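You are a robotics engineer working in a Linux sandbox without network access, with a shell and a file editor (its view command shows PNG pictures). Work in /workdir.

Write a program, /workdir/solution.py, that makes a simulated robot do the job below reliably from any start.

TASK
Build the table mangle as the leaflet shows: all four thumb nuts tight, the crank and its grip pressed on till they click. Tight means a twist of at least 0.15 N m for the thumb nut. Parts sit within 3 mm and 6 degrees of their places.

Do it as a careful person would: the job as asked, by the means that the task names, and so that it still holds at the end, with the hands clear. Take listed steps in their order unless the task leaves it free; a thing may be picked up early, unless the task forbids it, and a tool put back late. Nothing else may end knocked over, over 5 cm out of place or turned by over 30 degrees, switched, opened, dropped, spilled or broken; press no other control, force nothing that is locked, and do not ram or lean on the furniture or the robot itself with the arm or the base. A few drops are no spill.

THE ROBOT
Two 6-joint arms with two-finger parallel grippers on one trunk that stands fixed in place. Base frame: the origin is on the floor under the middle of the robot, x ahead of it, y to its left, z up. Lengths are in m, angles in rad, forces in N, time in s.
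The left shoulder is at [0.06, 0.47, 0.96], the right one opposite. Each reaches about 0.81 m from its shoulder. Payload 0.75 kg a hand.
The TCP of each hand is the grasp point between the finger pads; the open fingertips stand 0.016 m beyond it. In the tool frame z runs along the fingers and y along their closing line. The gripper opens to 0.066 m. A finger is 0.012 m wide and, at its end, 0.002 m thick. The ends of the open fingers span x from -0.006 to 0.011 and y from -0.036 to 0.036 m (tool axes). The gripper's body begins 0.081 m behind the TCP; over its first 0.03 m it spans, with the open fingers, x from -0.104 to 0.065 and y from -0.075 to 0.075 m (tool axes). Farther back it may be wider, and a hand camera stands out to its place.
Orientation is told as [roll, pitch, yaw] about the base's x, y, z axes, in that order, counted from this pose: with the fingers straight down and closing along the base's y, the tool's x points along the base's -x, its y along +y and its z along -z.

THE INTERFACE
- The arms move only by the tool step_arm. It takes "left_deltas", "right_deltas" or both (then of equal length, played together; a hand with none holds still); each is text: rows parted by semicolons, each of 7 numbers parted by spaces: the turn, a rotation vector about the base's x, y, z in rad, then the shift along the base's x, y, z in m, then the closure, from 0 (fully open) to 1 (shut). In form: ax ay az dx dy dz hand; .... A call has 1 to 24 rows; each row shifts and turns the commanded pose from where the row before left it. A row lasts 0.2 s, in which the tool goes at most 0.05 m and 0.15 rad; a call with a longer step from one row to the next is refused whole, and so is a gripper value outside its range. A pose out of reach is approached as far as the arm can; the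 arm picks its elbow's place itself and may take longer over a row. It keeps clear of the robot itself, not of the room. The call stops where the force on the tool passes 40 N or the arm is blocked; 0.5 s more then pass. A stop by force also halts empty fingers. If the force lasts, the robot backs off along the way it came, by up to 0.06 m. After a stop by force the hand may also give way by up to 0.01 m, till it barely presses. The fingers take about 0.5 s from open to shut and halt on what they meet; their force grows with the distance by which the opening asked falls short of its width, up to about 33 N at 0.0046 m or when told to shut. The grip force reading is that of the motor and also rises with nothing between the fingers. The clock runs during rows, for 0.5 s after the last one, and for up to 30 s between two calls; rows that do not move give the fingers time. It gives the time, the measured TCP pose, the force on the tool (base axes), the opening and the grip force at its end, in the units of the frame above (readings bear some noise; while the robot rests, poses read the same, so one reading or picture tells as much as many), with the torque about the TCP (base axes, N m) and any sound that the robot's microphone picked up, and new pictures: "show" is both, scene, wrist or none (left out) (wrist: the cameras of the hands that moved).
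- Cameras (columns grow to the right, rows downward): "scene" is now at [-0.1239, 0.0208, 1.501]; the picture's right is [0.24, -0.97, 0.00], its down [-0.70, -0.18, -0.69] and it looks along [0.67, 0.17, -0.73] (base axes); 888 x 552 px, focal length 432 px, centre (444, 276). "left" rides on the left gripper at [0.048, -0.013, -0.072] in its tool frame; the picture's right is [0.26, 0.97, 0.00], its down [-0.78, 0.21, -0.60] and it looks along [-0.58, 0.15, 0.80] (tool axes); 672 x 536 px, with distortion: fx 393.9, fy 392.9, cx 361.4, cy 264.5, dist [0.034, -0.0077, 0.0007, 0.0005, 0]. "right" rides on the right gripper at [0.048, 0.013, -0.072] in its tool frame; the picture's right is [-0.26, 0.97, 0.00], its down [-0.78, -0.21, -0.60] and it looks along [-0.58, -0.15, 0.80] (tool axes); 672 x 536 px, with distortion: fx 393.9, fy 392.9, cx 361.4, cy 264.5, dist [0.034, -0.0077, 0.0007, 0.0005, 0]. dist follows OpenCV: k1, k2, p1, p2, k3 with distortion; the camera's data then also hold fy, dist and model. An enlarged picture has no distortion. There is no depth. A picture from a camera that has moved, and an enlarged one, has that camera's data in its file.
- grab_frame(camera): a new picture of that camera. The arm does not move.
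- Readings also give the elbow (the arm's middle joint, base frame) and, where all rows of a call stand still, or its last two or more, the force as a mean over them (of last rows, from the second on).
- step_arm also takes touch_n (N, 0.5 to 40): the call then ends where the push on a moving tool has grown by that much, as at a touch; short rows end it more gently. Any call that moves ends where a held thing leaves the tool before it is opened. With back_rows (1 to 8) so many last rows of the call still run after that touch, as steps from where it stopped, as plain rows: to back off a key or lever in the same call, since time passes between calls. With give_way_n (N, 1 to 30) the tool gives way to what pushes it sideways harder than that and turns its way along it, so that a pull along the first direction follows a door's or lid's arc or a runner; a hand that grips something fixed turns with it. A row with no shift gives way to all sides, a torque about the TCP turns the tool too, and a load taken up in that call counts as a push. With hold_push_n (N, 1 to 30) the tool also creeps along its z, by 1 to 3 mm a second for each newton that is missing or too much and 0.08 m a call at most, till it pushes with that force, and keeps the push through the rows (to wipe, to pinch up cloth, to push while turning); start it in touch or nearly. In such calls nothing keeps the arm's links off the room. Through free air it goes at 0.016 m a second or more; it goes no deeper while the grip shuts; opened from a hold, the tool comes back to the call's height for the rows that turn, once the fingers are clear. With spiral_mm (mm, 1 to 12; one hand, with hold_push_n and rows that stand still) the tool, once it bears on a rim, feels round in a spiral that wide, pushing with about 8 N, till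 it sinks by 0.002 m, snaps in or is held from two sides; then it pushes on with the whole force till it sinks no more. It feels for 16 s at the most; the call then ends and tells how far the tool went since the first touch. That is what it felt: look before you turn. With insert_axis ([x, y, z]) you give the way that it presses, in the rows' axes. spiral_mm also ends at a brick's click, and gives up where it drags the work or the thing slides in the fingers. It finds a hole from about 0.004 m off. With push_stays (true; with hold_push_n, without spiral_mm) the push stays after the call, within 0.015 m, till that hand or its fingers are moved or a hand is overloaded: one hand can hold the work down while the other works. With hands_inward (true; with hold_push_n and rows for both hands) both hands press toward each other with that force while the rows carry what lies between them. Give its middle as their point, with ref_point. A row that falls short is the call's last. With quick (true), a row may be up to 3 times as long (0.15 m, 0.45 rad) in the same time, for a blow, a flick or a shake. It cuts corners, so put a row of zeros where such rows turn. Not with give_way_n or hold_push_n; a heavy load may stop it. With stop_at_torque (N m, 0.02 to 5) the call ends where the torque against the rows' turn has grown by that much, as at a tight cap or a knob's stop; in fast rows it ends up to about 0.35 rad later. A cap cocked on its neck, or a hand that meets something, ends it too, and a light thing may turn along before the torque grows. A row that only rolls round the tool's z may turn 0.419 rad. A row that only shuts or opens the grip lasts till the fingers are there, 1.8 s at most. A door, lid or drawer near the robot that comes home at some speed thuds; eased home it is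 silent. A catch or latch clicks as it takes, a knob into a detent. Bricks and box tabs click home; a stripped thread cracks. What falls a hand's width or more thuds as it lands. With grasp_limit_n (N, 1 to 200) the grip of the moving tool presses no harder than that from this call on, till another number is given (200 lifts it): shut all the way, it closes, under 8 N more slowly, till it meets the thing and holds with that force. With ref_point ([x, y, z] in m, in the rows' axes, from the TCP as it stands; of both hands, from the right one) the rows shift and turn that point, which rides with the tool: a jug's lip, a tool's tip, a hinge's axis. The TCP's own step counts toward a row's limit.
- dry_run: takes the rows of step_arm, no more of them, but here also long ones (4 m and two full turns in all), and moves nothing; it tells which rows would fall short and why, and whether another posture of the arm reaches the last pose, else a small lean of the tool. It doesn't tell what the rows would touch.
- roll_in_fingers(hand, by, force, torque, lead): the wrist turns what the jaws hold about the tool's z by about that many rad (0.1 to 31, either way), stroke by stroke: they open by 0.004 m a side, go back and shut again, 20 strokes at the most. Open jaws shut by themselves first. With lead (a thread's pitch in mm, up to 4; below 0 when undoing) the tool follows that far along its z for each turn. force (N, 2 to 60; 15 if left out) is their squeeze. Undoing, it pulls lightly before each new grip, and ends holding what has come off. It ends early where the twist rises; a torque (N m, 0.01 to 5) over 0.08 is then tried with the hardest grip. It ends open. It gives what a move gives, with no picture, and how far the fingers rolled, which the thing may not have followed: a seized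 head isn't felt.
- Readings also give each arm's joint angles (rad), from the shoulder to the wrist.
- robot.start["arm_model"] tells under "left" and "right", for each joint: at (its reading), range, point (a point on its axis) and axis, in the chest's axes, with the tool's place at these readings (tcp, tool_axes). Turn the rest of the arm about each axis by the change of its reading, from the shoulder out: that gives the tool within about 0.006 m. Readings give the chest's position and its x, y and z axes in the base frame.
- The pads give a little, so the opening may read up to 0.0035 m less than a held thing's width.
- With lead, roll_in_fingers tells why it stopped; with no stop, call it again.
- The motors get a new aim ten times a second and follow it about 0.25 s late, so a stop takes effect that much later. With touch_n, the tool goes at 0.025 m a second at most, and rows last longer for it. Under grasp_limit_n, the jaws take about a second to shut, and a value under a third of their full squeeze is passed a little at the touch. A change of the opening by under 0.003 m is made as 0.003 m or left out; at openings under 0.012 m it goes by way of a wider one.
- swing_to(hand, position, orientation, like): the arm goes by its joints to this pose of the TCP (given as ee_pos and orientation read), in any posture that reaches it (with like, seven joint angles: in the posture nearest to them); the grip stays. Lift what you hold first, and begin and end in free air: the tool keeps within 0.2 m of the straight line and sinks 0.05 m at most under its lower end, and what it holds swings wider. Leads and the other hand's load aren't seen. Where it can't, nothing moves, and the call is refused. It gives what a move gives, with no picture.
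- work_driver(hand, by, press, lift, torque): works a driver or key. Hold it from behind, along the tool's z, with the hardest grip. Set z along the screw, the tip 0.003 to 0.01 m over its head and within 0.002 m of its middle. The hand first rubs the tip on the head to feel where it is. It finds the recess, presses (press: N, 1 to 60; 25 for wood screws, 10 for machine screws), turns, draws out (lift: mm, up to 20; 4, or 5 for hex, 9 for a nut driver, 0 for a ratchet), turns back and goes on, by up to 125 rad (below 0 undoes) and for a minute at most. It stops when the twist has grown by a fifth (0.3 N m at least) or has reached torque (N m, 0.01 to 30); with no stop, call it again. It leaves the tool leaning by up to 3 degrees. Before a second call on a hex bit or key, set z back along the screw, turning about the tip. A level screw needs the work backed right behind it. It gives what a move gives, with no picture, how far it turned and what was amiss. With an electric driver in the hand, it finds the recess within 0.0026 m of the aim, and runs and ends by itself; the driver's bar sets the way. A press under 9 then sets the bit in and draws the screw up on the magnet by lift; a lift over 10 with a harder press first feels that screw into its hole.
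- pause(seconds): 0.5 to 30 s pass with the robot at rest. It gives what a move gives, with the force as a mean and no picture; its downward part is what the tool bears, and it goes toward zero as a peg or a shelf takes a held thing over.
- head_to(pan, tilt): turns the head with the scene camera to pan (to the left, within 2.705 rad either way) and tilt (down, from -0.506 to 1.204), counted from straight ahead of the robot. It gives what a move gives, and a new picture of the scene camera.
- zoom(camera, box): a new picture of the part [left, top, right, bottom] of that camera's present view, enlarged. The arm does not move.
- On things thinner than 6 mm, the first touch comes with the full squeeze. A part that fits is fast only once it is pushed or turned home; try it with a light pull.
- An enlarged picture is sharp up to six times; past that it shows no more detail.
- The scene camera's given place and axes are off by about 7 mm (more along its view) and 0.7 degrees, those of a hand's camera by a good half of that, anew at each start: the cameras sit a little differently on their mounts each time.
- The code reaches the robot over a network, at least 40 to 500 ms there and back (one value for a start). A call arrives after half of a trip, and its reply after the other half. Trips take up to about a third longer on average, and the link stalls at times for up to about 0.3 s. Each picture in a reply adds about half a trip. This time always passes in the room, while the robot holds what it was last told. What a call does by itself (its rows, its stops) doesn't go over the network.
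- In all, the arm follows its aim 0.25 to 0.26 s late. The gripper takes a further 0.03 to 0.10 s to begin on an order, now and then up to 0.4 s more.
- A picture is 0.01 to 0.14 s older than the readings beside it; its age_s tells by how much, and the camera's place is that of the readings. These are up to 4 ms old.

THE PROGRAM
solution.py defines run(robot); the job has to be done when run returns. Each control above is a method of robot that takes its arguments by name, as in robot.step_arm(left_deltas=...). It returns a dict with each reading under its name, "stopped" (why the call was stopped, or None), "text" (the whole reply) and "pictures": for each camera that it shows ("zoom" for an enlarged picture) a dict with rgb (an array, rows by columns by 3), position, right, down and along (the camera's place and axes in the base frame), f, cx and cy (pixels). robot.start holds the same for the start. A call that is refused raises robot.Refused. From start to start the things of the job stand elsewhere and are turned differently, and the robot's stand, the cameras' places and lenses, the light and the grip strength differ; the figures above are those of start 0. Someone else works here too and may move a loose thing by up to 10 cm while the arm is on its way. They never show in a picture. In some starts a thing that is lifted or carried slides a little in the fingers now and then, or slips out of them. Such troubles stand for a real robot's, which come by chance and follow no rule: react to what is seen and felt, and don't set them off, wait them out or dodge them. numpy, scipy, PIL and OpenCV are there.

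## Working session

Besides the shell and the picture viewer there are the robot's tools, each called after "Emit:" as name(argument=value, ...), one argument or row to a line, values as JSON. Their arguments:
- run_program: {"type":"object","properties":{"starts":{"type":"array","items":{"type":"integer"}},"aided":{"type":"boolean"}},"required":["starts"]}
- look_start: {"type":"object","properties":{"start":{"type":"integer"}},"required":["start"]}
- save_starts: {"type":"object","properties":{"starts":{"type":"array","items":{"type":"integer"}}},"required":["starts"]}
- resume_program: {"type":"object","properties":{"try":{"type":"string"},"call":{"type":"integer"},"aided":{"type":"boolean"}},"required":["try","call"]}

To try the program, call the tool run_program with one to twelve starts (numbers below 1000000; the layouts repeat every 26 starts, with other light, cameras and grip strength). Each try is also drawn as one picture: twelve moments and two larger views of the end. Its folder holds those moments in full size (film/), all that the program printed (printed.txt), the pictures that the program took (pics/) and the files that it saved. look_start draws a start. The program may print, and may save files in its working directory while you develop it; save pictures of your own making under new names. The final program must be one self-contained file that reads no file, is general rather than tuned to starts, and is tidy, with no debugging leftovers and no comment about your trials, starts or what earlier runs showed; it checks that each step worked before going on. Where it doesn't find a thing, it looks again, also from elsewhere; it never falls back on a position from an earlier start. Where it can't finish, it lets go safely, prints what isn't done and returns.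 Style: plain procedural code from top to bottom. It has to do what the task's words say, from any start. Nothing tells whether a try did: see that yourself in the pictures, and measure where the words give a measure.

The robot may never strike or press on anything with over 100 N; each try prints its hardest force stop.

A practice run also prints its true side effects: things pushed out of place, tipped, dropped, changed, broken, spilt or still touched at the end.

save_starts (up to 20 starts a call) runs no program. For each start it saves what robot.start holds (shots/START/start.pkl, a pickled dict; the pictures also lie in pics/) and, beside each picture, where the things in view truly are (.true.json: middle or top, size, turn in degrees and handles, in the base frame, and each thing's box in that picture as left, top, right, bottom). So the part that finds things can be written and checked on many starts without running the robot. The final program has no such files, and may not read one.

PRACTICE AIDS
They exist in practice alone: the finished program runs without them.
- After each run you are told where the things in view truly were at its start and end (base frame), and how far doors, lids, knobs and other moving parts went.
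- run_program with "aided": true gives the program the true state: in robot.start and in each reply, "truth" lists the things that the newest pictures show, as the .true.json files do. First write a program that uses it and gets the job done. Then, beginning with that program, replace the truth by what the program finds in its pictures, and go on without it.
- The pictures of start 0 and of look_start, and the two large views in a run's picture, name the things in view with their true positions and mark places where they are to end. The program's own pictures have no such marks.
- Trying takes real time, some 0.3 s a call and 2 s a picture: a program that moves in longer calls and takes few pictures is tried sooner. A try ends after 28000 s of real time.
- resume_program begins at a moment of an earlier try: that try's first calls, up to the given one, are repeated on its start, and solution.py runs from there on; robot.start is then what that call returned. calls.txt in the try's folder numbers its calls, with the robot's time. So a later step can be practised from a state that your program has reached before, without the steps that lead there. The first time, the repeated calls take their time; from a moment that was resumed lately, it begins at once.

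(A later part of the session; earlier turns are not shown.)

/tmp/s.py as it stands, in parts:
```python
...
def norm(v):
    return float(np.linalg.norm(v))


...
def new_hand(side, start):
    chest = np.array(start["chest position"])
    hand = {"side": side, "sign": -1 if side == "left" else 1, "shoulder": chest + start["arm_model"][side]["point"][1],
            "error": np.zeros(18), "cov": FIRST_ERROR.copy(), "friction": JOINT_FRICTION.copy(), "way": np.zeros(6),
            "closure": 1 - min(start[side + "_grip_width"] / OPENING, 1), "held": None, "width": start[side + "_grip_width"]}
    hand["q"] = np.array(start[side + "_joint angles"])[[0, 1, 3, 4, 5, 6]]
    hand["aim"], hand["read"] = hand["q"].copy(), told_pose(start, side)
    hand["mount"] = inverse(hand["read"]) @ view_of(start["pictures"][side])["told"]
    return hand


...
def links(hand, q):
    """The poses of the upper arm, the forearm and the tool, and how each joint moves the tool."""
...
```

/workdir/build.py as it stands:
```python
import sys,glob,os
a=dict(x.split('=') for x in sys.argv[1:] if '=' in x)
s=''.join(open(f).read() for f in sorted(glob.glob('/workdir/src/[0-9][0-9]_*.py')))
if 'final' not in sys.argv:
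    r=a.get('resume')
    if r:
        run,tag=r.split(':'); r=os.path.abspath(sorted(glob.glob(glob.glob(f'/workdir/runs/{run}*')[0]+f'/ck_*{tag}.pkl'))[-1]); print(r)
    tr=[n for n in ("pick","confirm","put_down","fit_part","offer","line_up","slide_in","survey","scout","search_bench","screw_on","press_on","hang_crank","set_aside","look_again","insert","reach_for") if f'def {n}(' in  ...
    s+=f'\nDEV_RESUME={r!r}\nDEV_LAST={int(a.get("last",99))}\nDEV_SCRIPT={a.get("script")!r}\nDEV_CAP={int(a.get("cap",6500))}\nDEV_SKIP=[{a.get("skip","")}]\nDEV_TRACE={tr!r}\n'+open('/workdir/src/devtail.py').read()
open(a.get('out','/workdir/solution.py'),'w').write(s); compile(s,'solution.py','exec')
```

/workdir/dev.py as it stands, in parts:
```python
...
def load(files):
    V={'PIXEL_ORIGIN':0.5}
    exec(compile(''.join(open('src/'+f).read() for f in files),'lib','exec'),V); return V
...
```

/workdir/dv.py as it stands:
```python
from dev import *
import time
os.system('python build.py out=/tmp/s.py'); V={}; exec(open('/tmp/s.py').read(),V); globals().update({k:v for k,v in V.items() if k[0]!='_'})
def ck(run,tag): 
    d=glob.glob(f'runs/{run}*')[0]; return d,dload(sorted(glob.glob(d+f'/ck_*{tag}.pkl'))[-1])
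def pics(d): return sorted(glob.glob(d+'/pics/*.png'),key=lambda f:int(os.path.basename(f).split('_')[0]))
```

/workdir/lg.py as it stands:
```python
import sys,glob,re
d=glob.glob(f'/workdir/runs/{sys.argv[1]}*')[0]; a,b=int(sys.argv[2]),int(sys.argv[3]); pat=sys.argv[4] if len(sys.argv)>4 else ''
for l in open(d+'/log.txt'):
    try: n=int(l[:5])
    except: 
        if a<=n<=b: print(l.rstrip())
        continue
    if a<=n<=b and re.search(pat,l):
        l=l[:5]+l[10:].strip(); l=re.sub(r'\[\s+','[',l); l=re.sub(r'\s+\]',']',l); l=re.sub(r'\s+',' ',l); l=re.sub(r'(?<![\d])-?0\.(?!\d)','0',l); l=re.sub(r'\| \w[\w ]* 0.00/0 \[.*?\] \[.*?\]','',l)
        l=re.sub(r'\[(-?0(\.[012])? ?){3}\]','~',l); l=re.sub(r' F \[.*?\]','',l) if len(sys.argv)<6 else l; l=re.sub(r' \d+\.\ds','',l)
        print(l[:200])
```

```bash
cd /workdir && python lg.py 029_start127 342 403 'look|move|settle|slide_to|STOP|fingers' F | cut -c1-200
```

```text
 342 look l [0 0.9 0] [0.4 -0.1 0.3] | held 0.67/547 [0.1 0.1 0.3] [1. -0.3 0.1]
 343 move l 17 by [113.4 0.6 126.] miss [-1.1 -1.9 -1.7] F [8.8, -9.3, -2.6]
 345 look l [1.1 -2.6 1.5] [-0.4 -0.9 1.7] | held 0.68/387 [-0.3 0 -0.2] [0.4 0.3 0] | frame 0.70/359 ~ ~ | frame 0.80/390 ~ ~
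 346 move l 3 by [0 5.7 -13.3] miss [0.2 -0.1 -1.8] F [-3.3, 4.6, -8.3]
 348 look l [0.1 -0.7 0.2] ~ | held 0.70/355 ~ ~ | frame 0.71/323 ~ ~ | frame 0.77/379 ~ ~
 349 move l 2 by [-0.2 0.8 -7.5] miss ~ F [5.6, -5.6, -5.0]
 351 look l ~ ~ | held 0.73/351 ~ [0.3 0 0] | frame 0.73/333 ~ ~ | frame 0.76/362 ~ ~
 352 move l 4 by [0.1 -0.2 -9.8] miss [0 1.1 0.8] F [-1.0, 0.5, -7.3] C
 355 look l ~ ~ | held 0.72/328 ~ ~ | frame 0.72/361 ~ ~ | frame 0.76/357 ~ ~
 355 slide_to 44.0 True [-0.3 1.1 44.5]
 356 move l 8 by [0.2 -1.1 -38.5] miss [-1. 3.1 -0.3] F [-3.8, 6.1, -9.0] C
 359 look l [0.3 -1. 0.1] ~ | held 0.79/303 ~ ~ | frame 0.77/305 ~ ~ | frame 0.64/189 [-0.1 0.3 0] ~
 359 slide_to 6.0 True [-0.5 2.3 5.9]
 361 settle [0.5 -2.3 0 -0.3 0.2 0.2] -> 0.8 in 2
 363 look l [0.1 -0.3 -0.3] ~ | held 0.78/302 ~ ~ | frame 0.77/308 ~ ~ | frame 0.65/197 ~ ~
 364 move l 2 by [-0.2 0 -8.9] miss [-0.4 0.4 2.7] F [-4.2, 4.9, -5.8] C
 367 look l [-0.3 0.2 -0.1] ~ | held 0.79/300 ~ ~ | frame 0.76/296 ~ ~ | frame 0.62/187 ~ ~
 367 slide_to -1.5 True [0 -0.6 1.6]
 369 fingers 54.0 -> 54.2 0.0
 370 move l 3 by [-6.4 0.2 10.1] miss [2.5 -3.3 8.5] F [3.1, -4.4, -0.7]
 371 move l 3 by [-18. 1.1 27.6] miss [-0.3 0.6 0.6] F [2.7, -3.0, -2.0]
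 373 look l [0.8 0.2 0.1] [0 -0.3 0.3] | top rolle 0.84/373 [0 -0.4 -0.2] ~
 375 move l 40 by [-285.9 579.6 136.6] miss [1.9 0.4 1.5] F [4.7, 5.4, 3.4]
 378 fingers 66.0 -> 66.1 0.2
 380 move l 38 by [298.6 -579.6 -143.2] miss [-1.7 -1.1 3.1] F [1.0, -0.4, 1.5]
 382 look l [0.5 1. -1.5] [0.2 -1. 0.9] | top rolle 0.85/445 ~ ~
 383 fingers 54.0 -> 53.9 0.1
 384 move l 6 by [10. -0.7 -29.3] miss [-0.5 -0.5 -4.2] F [11.0, -9.4, 0.7]
 386 look l ~ ~ | top rolle 0.84/415 ~ ~
 390 settle [1.5 0.2 1.6 -0.1 -0.1 0.1] -> 0.4 in 4
 391 move l 3 by [4.2 -0.5 -15.8] miss [-0.1 -0.8 1.6] F [13.0, -12.3, 1.5]
 393 look l [-0.3 -0.2 0.1] ~ | top rolle 0.83/423 ~ ~
 397 settle [0.4 1. -1.7 0 0 -0.1] -> 0.2 in 4
 398 fingers 0.0 -> 39.5 32.9
 399 move l 11 by [0 0 65.] miss [-1. 4.2 -25.] F [5.3, -2.8, -12.7]
 401 look l [0.5 0.7 0] [0.1 -0.2 0.4] | held 0.77/477 ~ [0.3 -0.7 -0.2]
 402 STOPPED step_arm stopped in row 6 (left hand): the force on the tool passed its limit at 40 N (the readings are from after the stop); the commanded pose is now the measured one
 402 move l 3 by [0 -1. 36.] miss [-0.2 -1.2 -20.3] F [-5.1, 5.6, -2.2]
 403 STOPPED step_arm stopped in row 3 (left hand): the force on the tool passed its limit at 40 N (the readings are from after the stop); the commanded pose is now the measured one
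 403 move l 2 by [0.2 1.2 20.3] miss [-3.4 2.1 -27.4] F [-10.0, 8.8, -3.3]
```

```bash
cd /workdir && python lg.py 029_start105 24 170 'STEP|plan|slide_to|seated|TEXT|STOP|inspect|rub|fit_part|pick =' | cut -c1-190; python lg.py 029_start105 380 496 'STEP|plan|slide_to|seated|TEXT|STOP|inspect|rub|fit_part|pick =' | cut -c1-190;  python lg.py 029_start105 800 1217 'STEP|watch|wrench|stance|TEXT|STOP' | cut -c1-120
```

```text
 24 === STEP 0 ('drip pan', 0) real 124 cpu 30
 24 plan drip pan [8.5 -226. -0.3] [0.4 0.4 179.9] left cost 1.2 n1 w1 z@pick [0 -3. -9.] z@stop [0 -3. -9.] goal
 40 pick = True
 40 plan drip pan [9.5 -223.6 37.9] [2. -0.7 179.6] left cost 0.2 n1 w1 z@pick [0 -3. -9.] z@stop [0 -3. -9.] goal
 67 slide_to 13.0 True [-0.3 1.3 13.2]
 71 slide_to 8.0 True [-0.1 0.8 8.2]
 75 slide_to 3.0 True [0.3 0 4.3]
 79 slide_to -1.5 True [0.2 -1.1 2.1]
 89 inspect drip pan 0.78 ~ at [1. -2.2 25.9]
 89 seated False [1.1 -2.2 16.1] [-0.3 -0.1 -0.2] seat [-0.2 0 16.2] ~
 89 fit_part = False
 89 plan drip pan [1.1 -2.2 16.1] [-0.3 -0.1 -0.2] left cost 0.1 n1 w1 z@pick [0 0 -10.] z@stop [0 0 -10.] goal
 111 pick = True
 111 plan drip pan [-1.2 0.2 54.3] [-0.5 -0.3 -0.9] left cost 0.0 n1 w1 z@pick [0 0 -10.] z@stop [0 0 -10.] goal
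 136 slide_to 13.0 True [2.1 -1.4 15.3]
 140 slide_to 8.0 True [1.7 -0.5 9.7]
 151 slide_to 3.0 True [-3.2 2.7 2.4]
 160 slide_to -1.5 True [1.5 1.1 -2.3]
 170 inspect drip pan 0.79 ~ at [0.6 0.2 25.9]
 170 seated True [0.7 0.2 16.1] [0 -0.3 -0.2] seat [-0.1 -0.1 16.2] ~
 170 fit_part = True
 170 === STEP 1 ('frame', -1) real 367 cpu 47
 170 plan frame [5. 255.1 0.2] ~ left cost 0.2 n1 w16 z@pick [3. 0 -9.] z@stop [3. 0 -9.] goal
 170 plan frame [4.8 330.3 0.1] ~ left cost 0.2 n1 w16 z@pick [3. 0 -9.] z@stop [3. 0 -9.] goal
 380 inspect drive roller 0.81 ~ at [-0.8 -11.6 76.2]
 380 seated True [-0.7 -1.6 76.2] ~ seat [-0.4 0 76.1] [0 0 -0.3]
 380 fit_part = True
 380 === STEP 6 ('top roller', 0) real 769 cpu 74
 380 plan top roller [-121.8 0.1 24.1] ~ left cost 0.1 n1 w40 z@pick [0 0 -10.] z@stop [0 0 -10.] goal
 398 pick = True
 398 plan top roller [-123. 3.7 62.6] [1. 0.9 0.1] left cost 0.0 n1 w40 z@pick [0 0 -10.] z@stop [0 0 -10.] goal
 417 slide_to 44.0 True [-0.7 -0.7 42.9]
 421 slide_to 6.0 True [-0.3 -2.1 5.6]
 430 slide_to -1.5 True [0 -0.9 0.6]
 440 inspect top roller 0.85 ~ at [0.1 -1.4 116.4]
 440 seated False [0.1 -1.4 116.4] ~ seat [-0.5 0 116.1] [0 0 -0.3]
 440 fit_part = False
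 440 plan top roller [0.1 -1.4 116.4] ~ left cost 0.1 n1 w40 z@pick [0 0 -10.] z@stop [0 0 -10.] goal
 465 pick = True
 465 plan top roller [-1.4 -2.6 174.9] [0.3 1.6 0.1] left cost 0.0 n1 w40 z@pick [0 0 -10.] z@stop [0 0 -10.] goal
 478 slide_to 44.0 True [-0.5 0.7 43.6]
 482 slide_to 6.0 True [-0.1 1. 6.7]
 486 slide_to -1.5 True [0.4 0.2 1.3]
 496 inspect top roller 0.86 ~ at [-0.1 -0.1 116.3]
 496 seated True [-0.1 -0.1 116.3] ~ seat [-0.7 -0.2 116.1] ~
 496 fit_part = True
 496 === STEP 7 ('upper bearing', -1) real 988 cpu 93
 496 plan upper bearing [-146.2 307.1 0.3] [-0.7 0.1 -179.] left cost 0.9 n1 w27 z@pick [-3. 0 -9.] z@stop [3. 0 -9.] goal
 496 plan upper bearing [-198.4 259.2 0] [0.1 -0.2 160.6] left cost 0.9 n1 w27 z@pick [-3. 1. -9.] z@stop [3. 0 -9.] goal
 804 === STEP 12 ('thumb nut', (-1, 1)) real 1644 cpu 140
 863 stance ('left', 18)
 884 watch 4.7 in tool [3.5 0 18.9]
 891 watch 2.5 in tool [3.2 0.2 18.3]
 899 watch 0.4 in tool [4. 0.5 17.]
 902 watch 0.4 in tool [4.6 -0.2 16.4]
 913 wrench 0.27
 922 wrench 0.32
 925 === STEP 13 ('thumb nut', (1, 1)) real 2046 cpu 151
 957 stance ('left', 0)
 981 watch 4.5 in tool [3.8 0 15.8]
 987 watch 2.7 in tool [3.3 1.1 17.3]
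 993 watch 0.9 in tool [2. 0.3 16.2]
 996 watch -0.0 in tool [1.4 0.1 16.7]
1000 watch -0.0 in tool [2.2 0.7 15.9]
1009 wrench 0.40
1015 wrench 0.32
1018 === STEP 14 ('thumb nut', (-1, -1)) real 2410 cpu 159
1057 stance ('left', 9)
1082 watch 5.4 in tool [1.4 -0.7 14.4]
1089 watch 4.0 in tool [0.4 0.8 14.3]
1097 watch 2.4 in tool [1.9 0.3 15.]
1102 watch 1.3 in tool [1.9 -0.2 16.]
1110 watch 1.2 in tool [3.4 0.1 16.1]
1119 wrench 0.40
1127 wrench 0.38
1130 === STEP 15 ('thumb nut', (1, -1)) real 2835 cpu 168
1159 stance ('left', 0)
1179 watch 4.7 in tool [2.4 0.5 17.5]
1185 watch 3.0 in tool [2. 0.4 16.7]
1191 watch 1.2 in tool [2.2 0.8 16.3]
1196 watch 0.6 in tool [3.5 -0.1 16.2]
1199 watch 0.6 in tool [3.1 0.5 16.2]
1207 wrench 0.41
1214 wrench 0.41
1217 === STEP 16 ('crank', 0) real 3240 cpu 176
```

```bash
cd /workdir && cat ov.py; S=.62 python ov.py 029_start127 367 393 401 423; python lg.py 029_start127 403 424 'look|move|settle|slide_to|STOP|fingers' F | cut -c1-200;  python lg.py 029_start127 529 534 'look|move|settle|slide_to|STOP|fingers' F | cut -c1-200
```

```text
from dev import *
d=glob.glob(f'runs/{sys.argv[1]}*')[0]; ims=[]; lab=[]; S=float(os.environ.get('S',1))
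F=sorted(glob.glob(d+'/ov/*.jpg')); N=np.array([int(f[-8:-4]) for f in F])
for a in sys.argv[2:]:
    k=np.abs(N-int(a)).argmin(); im=Image.open(F[k]); im=im.point(lambda v:255*(v/255)**.8); ims.append(im.resize((int(im.width*S),int(im.height*S)),Image.LANCZOS)); lab.append(N[k])
sheet(ims,cols=min(len(ims),2 if S>.8 else 3 if S>.55 else 4),labels=lab)
 403 STOPPED step_arm stopped in row 3 (left hand): the force on the tool passed its limit at 40 N (the readings are from after the stop); the commanded pose is now the measured one
 403 move l 2 by [0.2 1.2 20.3] miss [-3.4 2.1 -27.4] F [-10.0, 8.8, -3.3]
 404 move l 2 by [3.4 -2. 27.4] miss [-1.4 1.5 -26.3] F [5.1, -5.2, -10.4]
 406 look l ~ ~ | held 0.74/503 ~ [0.5 1.1 0] | frame 0.70/441 ~ ~ | frame 0.74/412 ~ ~
 407 move l 3 by [1.4 -1.2 13.5] miss [-0.8 0.3 11.4] F [4.2, -4.5, -5.0]
 409 look l [-0.2 0.1 -0.5] ~ | held 0.70/500 ~ ~ | frame 0.72/320 ~ ~ | frame 0.79/369 ~ ~
 410 move l 4 by [1. -0.2 -19.9] miss [-1.3 1. 1.4] F [-13.8, 11.3, -11.0]
 412 look l [0.1 -0.1 0.5] ~ | held 0.72/497 ~ ~ | frame 0.71/375 ~ ~ | frame 0.75/403 ~ ~
 417 settle [1.3 -0.8 -0.6 0.1 -0.3 -0.2] -> 1.1 in 5
 419 look l ~ ~ | held 0.73/496 ~ ~ | frame 0.71/390 ~ ~ | frame 0.75/406 ~ ~
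 420 move l 5 by [0.6 -0.6 -10.2] miss [0.7 -0.2 -2.2] F [10.8, -9.0, -3.9] C
 423 look l [-0.3 -0.1 -0.4] ~ | held 0.75/472 ~ ~ | frame 0.73/461 ~ ~ | frame 0.75/459 ~ ~
 423 slide_to 44.0 True [0.6 1.1 41.5]
 424 move l 8 by [-0.6 0.4 -35.5] miss [-0.5 -0.4 -0.2] F [-8.4, 8.0, -8.7] C
 529 fingers 0.0 -> 39.5 32.8
 530 STOPPED step_arm stopped in row 14 (left hand): the force on the tool passed its limit at 40 N (the readings are from after the stop); the commanded pose is now the measured one
 530 move l 11 by [0 0 65.] miss [-1. 4.9 -25.2] F [-2.2, 2.9, -2.4]
 532 look l [0.3 1.5 -3.] [-0.1 -0.2 0.4] | held 0.67/471 [0.9 -0.1 0] [-0.5 -0.7 0.2]
 533 STOPPED step_arm stopped in row 4 (left hand): the force on the tool passed its limit at 40 N (the readings are from after the stop); the commanded pose is now the measured one
 533 move l 4 by [-3.2 -5.2 38.] miss [1.5 9.2 -50.5] F [-10.3, 10.4, -4.6]
```

View /workdir/runs/029_start127/film.png

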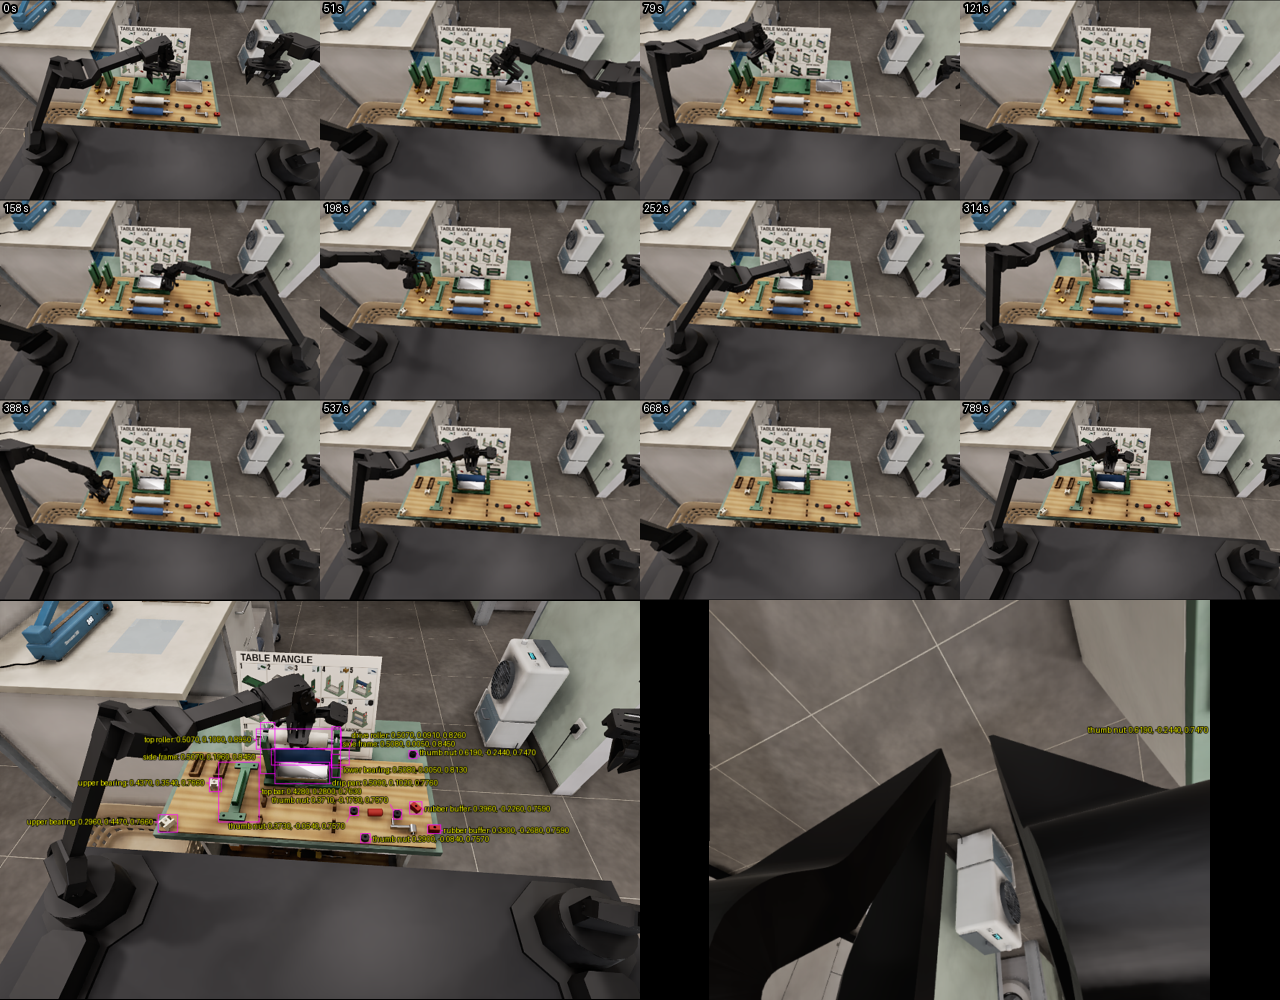

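```bash
cd /workdir && cat > w19.py <<'E'
from dv import *
np.set_printoptions(precision=3,suppress=True)
M=pickle.load(open(glob.glob('runs/'+sys.argv[1]+'*')[0]+'/moves.pkl','rb'))
for m in M:
    if m['call'] in map(int,sys.argv[2:]): print(m['call'],'q0',m['q'],'\n   goal',m['path'][-1],'\n   miss',m['end']-m['path'][-1],'aim-q',m['aim']-m['q'])
E
python w19.py 029_start127 370 399 402 403 404 407 467 530 533; grep -n "" runs/029_start127/calls.txt | sed -n '399,404p' | cut -c1-700
```

```text
370 q0 [ 0.823  0.605  1.384 -0.49   0.78  -0.412] 
   goal [ 0.832  0.577  1.399 -0.487  0.797 -0.411] 
   miss [ 0.001 -0.008 -0.009 -0.002 -0.005  0.001] aim-q [ 0.     0.     0.002  0.001  0.005 -0.002]
399 q0 [ 0.745  0.729  1.083 -0.129  1.1   -0.754] 
   goal [ 0.745  0.686  0.943 -0.12   1.282 -0.779] 
   miss [-0.004  0.036  0.012 -0.    -0.001 -0.006] aim-q [ 0.     0.001 -0.002  0.     0.002  0.002]
402 q0 [ 0.741  0.722  0.955 -0.12   1.281 -0.785] 
   goal [ 0.747  0.673  0.931 -0.134  1.311 -0.778] 
   miss [-0.     0.046 -0.02   0.007  0.014  0.005] aim-q [0.004 0.    0.    0.    0.    0.   ]
403 q0 [ 0.747  0.718  0.911 -0.127  1.325 -0.773] 
   goal [ 0.747  0.672  0.932 -0.135  1.31  -0.777] 
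   miss [-0.001  0.036  0.019  0.006 -0.004  0.009] aim-q [0. 0. 0. 0. 0. 0.]
404 q0 [ 0.747  0.709  0.951 -0.129  1.306 -0.768] 
   goal [ 0.748  0.672  0.932 -0.135  1.31  -0.776] 
   miss [-0.001  0.033  0.023  0.001 -0.018 -0.001] aim-q [0. 0. 0. 0. 0. 0.]
407 q0 [ 0.747  0.705  0.955 -0.134  1.292 -0.777] 
   goal [ 0.743  0.657  1.003 -0.126  1.234 -0.781] 
   miss [ 0.001 -0.024  0.008 -0.001 -0.004 -0.001] aim-q [0. 0. 0. 0. 0. 0.]
467 q0 [ 0.735  0.713  1.11  -0.124  1.093 -0.754] 
   goal [ 0.735  0.668  0.972 -0.115  1.275 -0.778] 
   miss [-0.     0.007  0.007  0.005 -0.003  0.001] aim-q [ 0.001  0.     0.001  0.    -0.     0.   ]
530 q0 [ 0.747  0.723  1.094 -0.134  1.089 -0.738] 
   goal [ 0.747  0.679  0.954 -0.124  1.271 -0.764] 
   miss [-0.007  0.037  0.011  0.005  0.003 -0.018] aim-q [-0.    -0.    -0.    -0.002 -0.003 -0.004]
533 q0 [ 0.74   0.715  0.965 -0.119  1.274 -0.782] 
   goal [ 0.823  0.546  1.203 -0.387  1.03  -0.569] 
   miss [-0.059  0.135 -0.123  0.177  0.139 -0.15 ] aim-q [0. 0. 0. 0. 0. 0.]
399:399 612.8 s step_arm
400:400 612.9 s grab_frame
401:401 613.4 s zoom
402:402 616.0 s step_arm
403:403 617.6 s step_arm
404:404 619.6 s step_arm
```

View /workdir/pics/m.png

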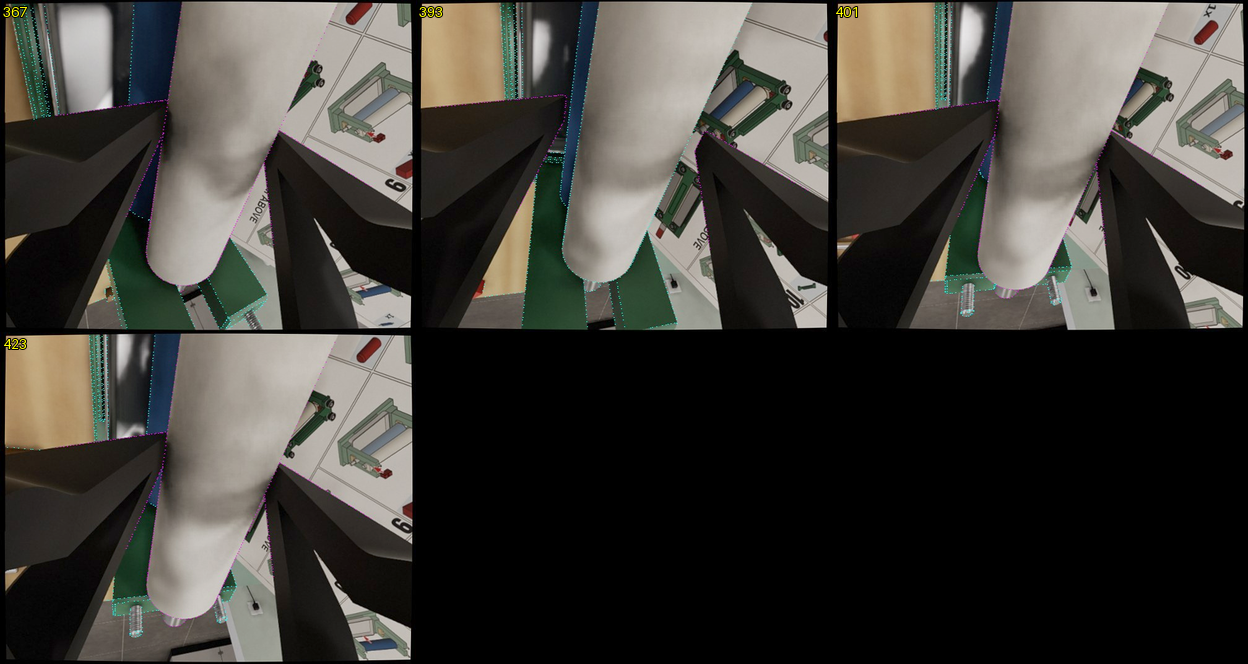

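```bash
cd /workdir && cat > w20.py <<'E'
from dv import *
import matplotlib; matplotlib.use('Agg'); import matplotlib.pyplot as plt
R=[]
hand={'sign':1,'shoulder':np.zeros(3)}
for f in sorted(glob.glob('runs/0[12]*/moves.pkl')):
    try: M=pickle.load(open(f,'rb'))
    except Exception: continue
    for m in M:
        if m['contact'] or 'fr' not in m: continue
        p=np.vstack([m['q'],m['path']]); d=np.diff(p[:,1]); d=d[np.abs(d)>2e-5]
        if not len(d): continue
        # length of last monotone stretch
        s=np.sign(d[-1]); k=len(d)-1
        while k>0 and np.sign(d[k-1])==s: k-=1
        run=d[k:].sum(); reach=norm(links(hand,m['path'][-1])[1][:2,3]); tc=norm(links(hand,m['path'][-1])[2][:2,3])
        R.append((f,m['call'],run,reach,tc,m['end'][1]-m['path'][-1][1],m['held'],m['fr'][1],m['path'][-1][1]))
heavy=lambda r:r[6] in('top roller','drive roller')
fig,ax=plt.subplots(2,2,figsize=(14,9))
for i,sg in enumerate((-1,1)):
    for sel,c in ((lambda r:not r[6],'k'),(lambda r:r[6] and not heavy(r),'g'),(heavy,'r')):
        Q=[r for r in R if np.sign(r[2])==sg and sel(r) and abs(r[2])>.012]
        ax[i,0].plot([r[3] for r in Q],[r[5] for r in Q],c+'.',ms=4); ax[i,1].semilogx([abs(r[2]) for r in Q],[r[5] for r in Q],c+'.',ms=4)
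    for a in ax[i]: a.set_ylim(-.05,.05); a.grid(); a.set_title('up' if sg<0 else 'down')
plt.tight_layout(); plt.savefig('pics/m.png',dpi=80)
for r in R:
    if abs(r[5])>.018 and abs(r[2])>.012 and r[0]>'runs/014': print(r[0][5:18],r[1],'run %.3f reach %.2f tcp %.2f miss %.3f'%r[2:6],r[6],'fr %.3f q %.2f'%r[7:9])
E
python w20.py 2>&1 | tail -50
```

```text
Traceback (most recent call last):
  File "/workdir/w20.py", line 2, in <module>
    import matplotlib; matplotlib.use('Agg'); import matplotlib.pyplot as plt
    ^^^^^^^^^^^^^^^^^
ModuleNotFoundError: No module named 'matplotlib'
```

```bash
cd /workdir && python - <<'E'
s=open('w20.py').read()
s=s.replace("import matplotlib; matplotlib.use('Agg'); import matplotlib.pyplot as plt\n","")
a=s.index('fig,ax'); b=s.index('for r in R:\n    if abs(r[5])')
s=s[:a]+'''for sg in (-1,1):
  for nm,sel in (('empty',lambda r:not r[6]),('light',lambda r:r[6] and not heavy(r)),('roller',heavy)):
    out=[]
    for lo,hi in ((0,.4),(.4,.47),(.47,.52),(.52,.56),(.56,.7)):
        v=np.array([r[5] for r in R if np.sign(r[2])==sg and sel(r) and abs(r[2])>.012 and lo<r[3]<=hi and r[0]>'runs/016'])*1000
        out.append('n%3d %5.1f+-%4.1f'%(len(v),np.median(v),v.std()) if len(v) else ' '*16)
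    print('up  ' if sg<0 else 'down',nm.ljust(6),' | '.join(out))
'''+s[b:]
open('w20.py','w').write(s)
E
python w20.py 2>&1 | tail -60
```

```text
up   empty  n 88  -0.3+- 5.2 | n 51  -0.5+- 4.4 | n 71  -1.1+- 4.9 | n 64  -0.4+- 6.2 | n  1  -7.5+- 0.0
up   light  n 30   2.4+- 4.1 | n 24   2.7+- 6.8 | n 67   2.4+- 5.7 | n 53   3.5+- 6.6 | n  8   3.1+- 5.8
up   roller n  3  11.6+- 2.5 | n  4  10.8+- 2.5 | n  7   5.8+-46.2 | n  9  33.4+-22.7 |                 
down empty  n136  -0.4+- 4.0 | n 88   0.5+- 5.0 | n 36   0.3+- 4.4 | n 90   0.4+- 6.1 | n 16   1.4+- 5.5
down light  n  4   2.5+- 7.6 | n 38   0.7+- 5.8 | n 81  -2.7+-93.9 | n155   0.1+-54.2 | n  7  -1.0+- 4.2
down roller                  |                  | n  6  11.7+- 3.8 | n  3   6.2+-11.5 |                 
016_start1/mo 98 run 0.299 reach 0.53 tcp 0.56 miss 0.029 frame fr 0.023 q 0.68
016_start4/mo 117 run 1.100 reach 0.54 tcp 0.59 miss 0.019 frame fr 0.021 q 0.72
016_start4/mo 154 run -0.020 reach 0.54 tcp 0.59 miss -0.022 None fr 0.025 q 0.73
016_start4/mo 368 run -0.020 reach 0.52 tcp 0.55 miss -0.019 None fr 0.025 q 0.71
016_start4/mo 388 run 0.351 reach 0.53 tcp 0.55 miss 0.021 top roller fr 0.026 q 0.64
019_start4/mo 931 run 0.657 reach 0.52 tcp 0.55 miss 0.025 top bar fr 0.022 q 0.63
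020_start4/mo 932 run 0.648 reach 0.52 tcp 0.55 miss -0.668 top bar fr 0.023 q 0.63
020_start4/mo 966 run 0.622 reach 0.52 tcp 0.55 miss 0.026 top bar fr 0.023 q 0.61
021_start4/mo 934 run 0.656 reach 0.52 tcp 0.55 miss 0.033 top bar fr 0.022 q 0.63
028_start4/mo 934 run 0.659 reach 0.52 tcp 0.55 miss 0.029 top bar fr 0.022 q 0.63
029_start105/ 41 run -0.509 reach 0.40 tcp 0.44 miss -0.018 drip pan fr 0.028 q 0.40
029_start105/ 1721 run 0.022 reach 0.56 tcp 0.60 miss -0.021 grip fr 0.026 q 0.97
029_start105/ 1754 run -0.037 reach 0.54 tcp 0.59 miss 0.023 grip fr 0.026 q 0.85
029_start105/ 1758 run 0.106 reach 0.52 tcp 0.57 miss -0.088 grip fr 0.026 q 0.97
029_start105/ 1759 run 0.233 reach 0.49 tcp 0.55 miss -0.233 grip fr 0.026 q 1.12
029_start105/ 1760 run 0.238 reach 0.49 tcp 0.55 miss -0.237 grip fr 0.026 q 1.12
029_start105/ 1761 run 0.242 reach 0.49 tcp 0.55 miss -0.242 grip fr 0.026 q 1.12
029_start105/ 1763 run 0.243 reach 0.49 tcp 0.55 miss -0.243 grip fr 0.026 q 1.13
029_start105/ 1764 run 0.249 reach 0.49 tcp 0.55 miss -0.249 grip fr 0.026 q 1.13
029_start105/ 1765 run 0.253 reach 0.49 tcp 0.55 miss -0.253 grip fr 0.026 q 1.14
029_start105/ 1766 run 0.253 reach 0.49 tcp 0.55 miss -0.253 grip fr 0.026 q 1.14
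029_start105/ 1767 run 0.257 reach 0.49 tcp 0.55 miss -0.257 grip fr 0.026 q 1.14
029_start105/ 1770 run 0.171 reach 0.49 tcp 0.55 miss -0.171 grip fr 0.026 q 1.05
029_start105/ 1771 run 0.176 reach 0.49 tcp 0.55 miss -0.176 grip fr 0.026 q 1.06
029_start105/ 1772 run 0.176 reach 0.49 tcp 0.55 miss -0.176 grip fr 0.026 q 1.06
029_start105/ 1773 run 0.178 reach 0.49 tcp 0.55 miss -0.177 grip fr 0.026 q 1.06
029_start105/ 1774 run 0.178 reach 0.49 tcp 0.55 miss -0.179 grip fr 0.026 q 1.06
029_start105/ 1776 run 0.179 reach 0.49 tcp 0.55 miss -0.179 grip fr 0.026 q 1.06
029_start105/ 1777 run 0.180 reach 0.49 tcp 0.55 miss -0.180 grip fr 0.026 q 1.06
029_start105/ 1778 run 0.180 reach 0.49 tcp 0.55 miss -0.180 grip fr 0.026 q 1.06
029_start105/ 1779 run 0.180 reach 0.49 tcp 0.55 miss -0.181 grip fr 0.026 q 1.06
029_start105/ 1780 run 0.181 reach 0.49 tcp 0.55 miss -0.181 grip fr 0.026 q 1.06
029_start105/ 1783 run 0.191 reach 0.49 tcp 0.55 miss -0.191 grip fr 0.026 q 1.07
029_start105/ 1784 run 0.194 reach 0.49 tcp 0.55 miss -0.193 grip fr 0.026 q 1.08
029_start105/ 1785 run 0.194 reach 0.49 tcp 0.55 miss -0.194 grip fr 0.026 q 1.08
029_start105/ 1786 run 0.194 reach 0.49 tcp 0.55 miss -0.195 grip fr 0.026 q 1.08
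029_start105/ 1787 run 0.195 reach 0.49 tcp 0.55 miss -0.195 grip fr 0.026 q 1.08
029_start105/ 1799 run -0.342 reach 0.49 tcp 0.48 miss -0.027 grip fr 0.028 q 0.65
029_start127/ 277 run 0.180 reach 0.52 tcp 0.58 miss 0.018 drive roller fr 0.023 q 0.59
029_start127/ 399 run -0.044 reach 0.54 tcp 0.58 miss 0.036 top roller fr 0.028 q 0.69
029_start127/ 402 run -0.050 reach 0.53 tcp 0.58 miss 0.046 top roller fr 0.029 q 0.67
029_start127/ 403 run -0.046 reach 0.53 tcp 0.58 miss 0.036 top roller fr 0.029 q 0.67
029_start127/ 404 run -0.037 reach 0.53 tcp 0.58 miss 0.033 top roller fr 0.029 q 0.67
029_start127/ 407 run -0.048 reach 0.53 tcp 0.58 miss -0.024 top roller fr 0.029 q 0.66
029_start127/ 530 run -0.044 reach 0.53 tcp 0.58 miss 0.037 top roller fr 0.028 q 0.68
029_start127/ 533 run -0.169 reach 0.50 tcp 0.58 miss 0.135 top roller fr 0.028 q 0.55
```

```bash
cd /workdir && python lg.py 029_start105 1217 1510 'STEP|plan|slide_to|seated|TEXT|STOP|push|swing|rub|fit_part|pick =|PUT_DOWN' | sed 's/(the readings.*//; s/the force on the tool passed its limit at//' | cut -c1-150
```

```text
1217 fit_part = True
1217 === STEP 16 ('crank', 0) real 3240 cpu 176
1217 plan crank [-133.2 -282.1 10.6] [91.1 -45.3 98.7] right cost 8.4 n1 w22 z@pick [-4. -1. -9.] z@stop [8. 3. -5.] goal
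1234 pick = True
1234 plan crank [-131.6 -279.3 54.5] [91.2 -46.3 96.9] right cost 3.2 n1 w22 z@pick [-4. -1. -9.] z@stop [8. 3. -5.] goal
1251 rub [-0.7 -13.2 -0.4]
1254 slide_to 11.0 True [-0.4 -11.4 0.1]
1257 slide_to 1.0 True [-0.2 -3.2 -0.5]
1258 push 3 [-12.3 -130.7 83.] [6. 6. -11.]
1259 push 6 [-12.3 -130.4 83.2] [2. -3. -9.]
1260 push 9 [-12.3 -130.2 83.3] [4. -2. -9.]
1261 push 12 [-12.3 -129.5 83.5] [3. -9. -11.]
1262 push 15 [-12.8 -127.6 84.1] [4. -11. -9.]
1263 push 18 [-12.7 -126. 85.1] [3. -20. -10.]
1264 push 21 [-12.7 -124.4 86.] [0 -21. -8.]
1265 push 24 [-13.2 -121.8 87.3] [-4. -32. -8.]
1266 push 27 [-13.4 -120.1 87.9] [-4. -32. -6.]
1267 STOPPED step_arm stopped in row 4 (right hand):  40 N 
1267 push 30 [-12.7 -121.9 86.1] [1. 2. -1.]
1283 rub [-1.4 -15.3 -4.3]
1310 rub [2. -14.7 -1.7]
1313 slide_to 11.0 True [2.8 -14. -1.3]
1318 rub [1. -13.6 -2.1]
1319 STOPPED step_arm stopped in row 5 (right hand):  40 N 
1341 STOPPED step_arm stopped in row 5 (right hand):  40 N 
1344 rub [2. -14.8 -5.9]
1345 STOPPED step_arm stopped in row 4 (right hand):  40 N 
1347 slide_to 1.0 False [1.9 -15.1 -6.2]
1349 fit_part = False
1349 plan crank [1.1 -147.8 64.7] [-0.4 -134.8 1.4] right cost 10.9 n2 w22 z@pick [9. 0 -5.] z@stop [-2. -2. -10.] [-123.4 -196.2 11.]
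1349 PUT_DOWN
1360 plan crank [-120.7 -195.1 11.] [-86.7 -50. -93.5] right cost 5.3 n1 w22 z@pick [2. -3. -9.] z@stop [8. 3. -5.] goal
1378 pick = True
1378 plan crank [-120.8 -193.8 51.7] [-86.1 -50.7 -92.6] right cost 3.0 n1 w22 z@pick [2. -3. -9.] z@stop [8. 3. -5.] goal
1391 slide_to 11.0 True [-0.8 -13.4 -0.4]
1394 slide_to 1.0 True [1.2 -4.3 -0.2]
1395 push 3 [-12.8 -125.8 83.3] [2. 0 -9.]
1396 push 6 [-13.3 -124.7 83.4] [4. 3. -10.]
1397 push 9 [-13.9 -122.9 84.] [1. -9. -8.]
1398 push 12 [-14.5 -120.5 85.2] [1. -13. -8.]
1399 push 15 [-14.6 -118.5 85.8] [0 -20. -10.]
1400 push 18 [-14.6 -116.6 86.3] [-3. -26. -8.]
1401 push 21 [-14.5 -116.3 86.7] [1. -22. -9.]
1402 push 24 [-15.1 -114. 87.3] [-1. -31. -9.]
1403 push 27 [-14.8 -113.8 87.5] [0 -26. -9.]
1404 STOPPED step_arm stopped in row 3 (right hand):  40 N 
1404 push 30 [-14. -115.1 86.2] [1. 0 0]
1421 rub [-0.2 -13.8 -4.1]
1424 slide_to 11.0 True [0.6 -14.1 -3.5]
1428 rub [0.8 -13.6 -3.8]
1443 slide_to 1.0 True [2. -3.9 -0.3]
1444 push 3 [-13. -120.6 83.4] [1. -1. -7.]
1445 push 6 [-12.9 -117.7 85.5] [5. 4. -9.]
1446 push 9 [-13.4 -116.9 85.4] [-3. -18. -9.]
1447 push 12 [-13.3 -116.1 85.9] [-3. -16. -8.]
1448 push 15 [-13.6 -115.3 86.2] [-1. -19. -10.]
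1449 push 18 [-13.3 -114.4 86.6] [2. -10. -9.]
1450 push 21 [-13.3 -113.9 86.8] [-4. -29. -8.]
1451 STOPPED step_arm stopped in row 3 (right hand):  40 N 
1451 push 24 [-13.4 -115.2 85.2] [-1. 0 0]
1454 fit_part = False
1454 plan crank [0.6 -146.8 71.9] [1.3 -133.1 -2.6] right cost 10.8 n2 w22 z@pick [9. 2. -5.] z@stop [3. 1. -10.] [-143.8 -143.4 11.]
1454 PUT_DOWN
1463 plan crank [-143.4 -144.3 11.] [-22.4 -83.5 -24.1] right cost 5.2 n1 w22 z@pick [3. 2. -9.] z@stop [8. 3. -5.] goal
1480 pick = True
1480 plan crank [-144.2 -145.6 53.4] [-22.3 -83.4 -23.7] right cost 3.2 n1 w22 z@pick [3. 2. -9.] z@stop [8. 3. -5.] goal
1492 slide_to 11.0 True [3.9 -14.2 1.8]
1495 slide_to 1.0 True [2.6 -2.6 -0.4]
1496 push 3 [-12.5 -122.5 83.9] [0 -3. -8.]
1497 push 6 [-13.1 -119.8 85.7] [-3. -10. -7.]
1498 push 9 [-13.4 -118.1 86.] [-4. -20. -6.]
1499 push 12 [-13.5 -117.1 86.1] [-9. -28. -6.]
1500 push 15 [-13.4 -116.6 86.5] [-7. -32. -5.]
1501 TEXT step_arm heard: snap
1501 push 18 [-13.1 -115.2 87.1] [-9. -33. -6.] snap
1508 swing -133.8 -> -129.8 0.38 hub [-0.8 -111.6 77.6] base [-0.1 2.7 0] ~
1508 seated True [-0.8 -111.6 77.6] [0 -129.8 0] seat [-1.2 -112.6 77.] ~
1508 fit_part = True
1508 === STEP 17 ('grip', 0) real 4309 cpu 233
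```

```bash
cd /workdir && python lg.py 029_start105 1244 1283 'look|move|settle' F | cut -c1-220; python lg.py 029_start105 1391 1410 'look|move|settle' F | cut -c1-220;  S=.62 python ov.py 029_start105 1246 1257 1269 1394 1406 1495
```

```text
1246 settle [5.6 0.7 -1.5 -0.4 1.5 1.1] -> 0.6 in 5
1247 look r [0.2 0.3 0] ~ | held 0.65/119 ~ ~ | drive rol 0.31/79 ~ ~
1248 move r 4 by [-0.1 9.6 0.3] miss [0.5 -2.7 0.7] F [-4.5, -6.5, 0.6] C
1250 look r [-0.1 -0.3 -0.4] ~ | held 0.68/105 ~ ~ | drive rol 0.38/45 ~ ~
1251 move r 21 by [-0.4 2.3 0.5] miss [-0.6 -0.6 -0.3] F [1.9, 4.3, -5.4] C
1252 move r 2 by [0.6 3.2 0.3] miss [-0.6 -0.8 0.1] F [1.7, -0.9, -2.6] C
1254 look r [0.2 -0.4 0.1] ~ | held 0.66/105 ~ ~ | drive rol 0.49/44 ~ ~
1255 move r 5 by [0.4 10.4 -0.2] miss [-0.2 -1.8 -0.4] F [-4.4, -5.5, -1.5] C
1257 look r ~ ~ | held 0.66/105 ~ ~ | drive rol 0.46/62 ~ ~
1269 move r 8 by [0 -36.3 0.2] miss [-0.7 1.3 -4.4] F [2.9, 3.3, -2.4]
1270 look r [0.6 0.8 0.7] ~ | held 0.65/111 [-3.7 -0.1 0.7] [1.1 0.4 0.3] | drive rol 0.24/80 ~ ~
1271 move r 2 by [-0.4 2.1 1.] miss [-0.5 -1.3 -1.] F [1.1, 1.3, -3.6]
1272 look r [-0.6 0.5 0.3] ~ | held 0.64/111 ~ ~ | drive rol 0.23/77 ~ ~
1273 move r 2 by [1.3 9.9 0.6] miss [0.6 -0.6 1.3] F [-1.2, -4.6, 0.0]
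1274 look r ~ ~ | held 0.62/112 ~ ~ | drive rol 0.22/64 ~ ~
1278 settle [-0.8 0.2 -1.3 -0.1 0 0.2] -> 0.5 in 4
1279 look r ~ ~ | held 0.64/112 ~ ~ | drive rol 0.24/63 ~ ~
1280 move r 5 by [-0.1 10.4 -0.6] miss [0.6 -3.8 -3.] F [0.8, 0.6, -2.2] C
1282 look r [0 0 -0.3] ~ | held 0.64/97 ~ ~ | drive rol 0.24/50 ~ ~
1283 move r 21 by [-0.3 2.2 4.6] miss [-1.4 -1.2 -4.1] F [2.4, 4.2, -4.2] C
1391 look r [0.3 -0.2 -0.2] ~ | held 0.55/239 ~ ~ | drive rol 0.48/72 ~ ~
1392 move r 5 by [0.8 12.2 0.2] miss [1.8 -2.8 -0.2] F [-2.2, -4.3, -2.1] C
1394 look r [-0.4 -0.3 0.1] ~ | held 0.57/239 ~ ~ | drive rol 0.50/66 ~ ~
1406 move r 8 by [0 -36.9 0.2] miss [-1.3 0.6 -3.9] F [5.5, 7.7, -3.6]
1407 look r [1.1 0.1 0.4] [0.2 -0.1 0.3] | held 0.49/242 [2.3 0.1 0.6] [-0.3 0.7 0.2] | drive rol 0.35/106 ~ ~
1409 look r [-0.1 0.5 0.1] ~ | held 0.50/246 ~ ~ | drive rol 0.40/107 ~ ~
1410 move r 2 by [2.3 9.1 1.9] miss [2.3 -1.4 0.6] F [-1.3, -2.0, -1.2]
```

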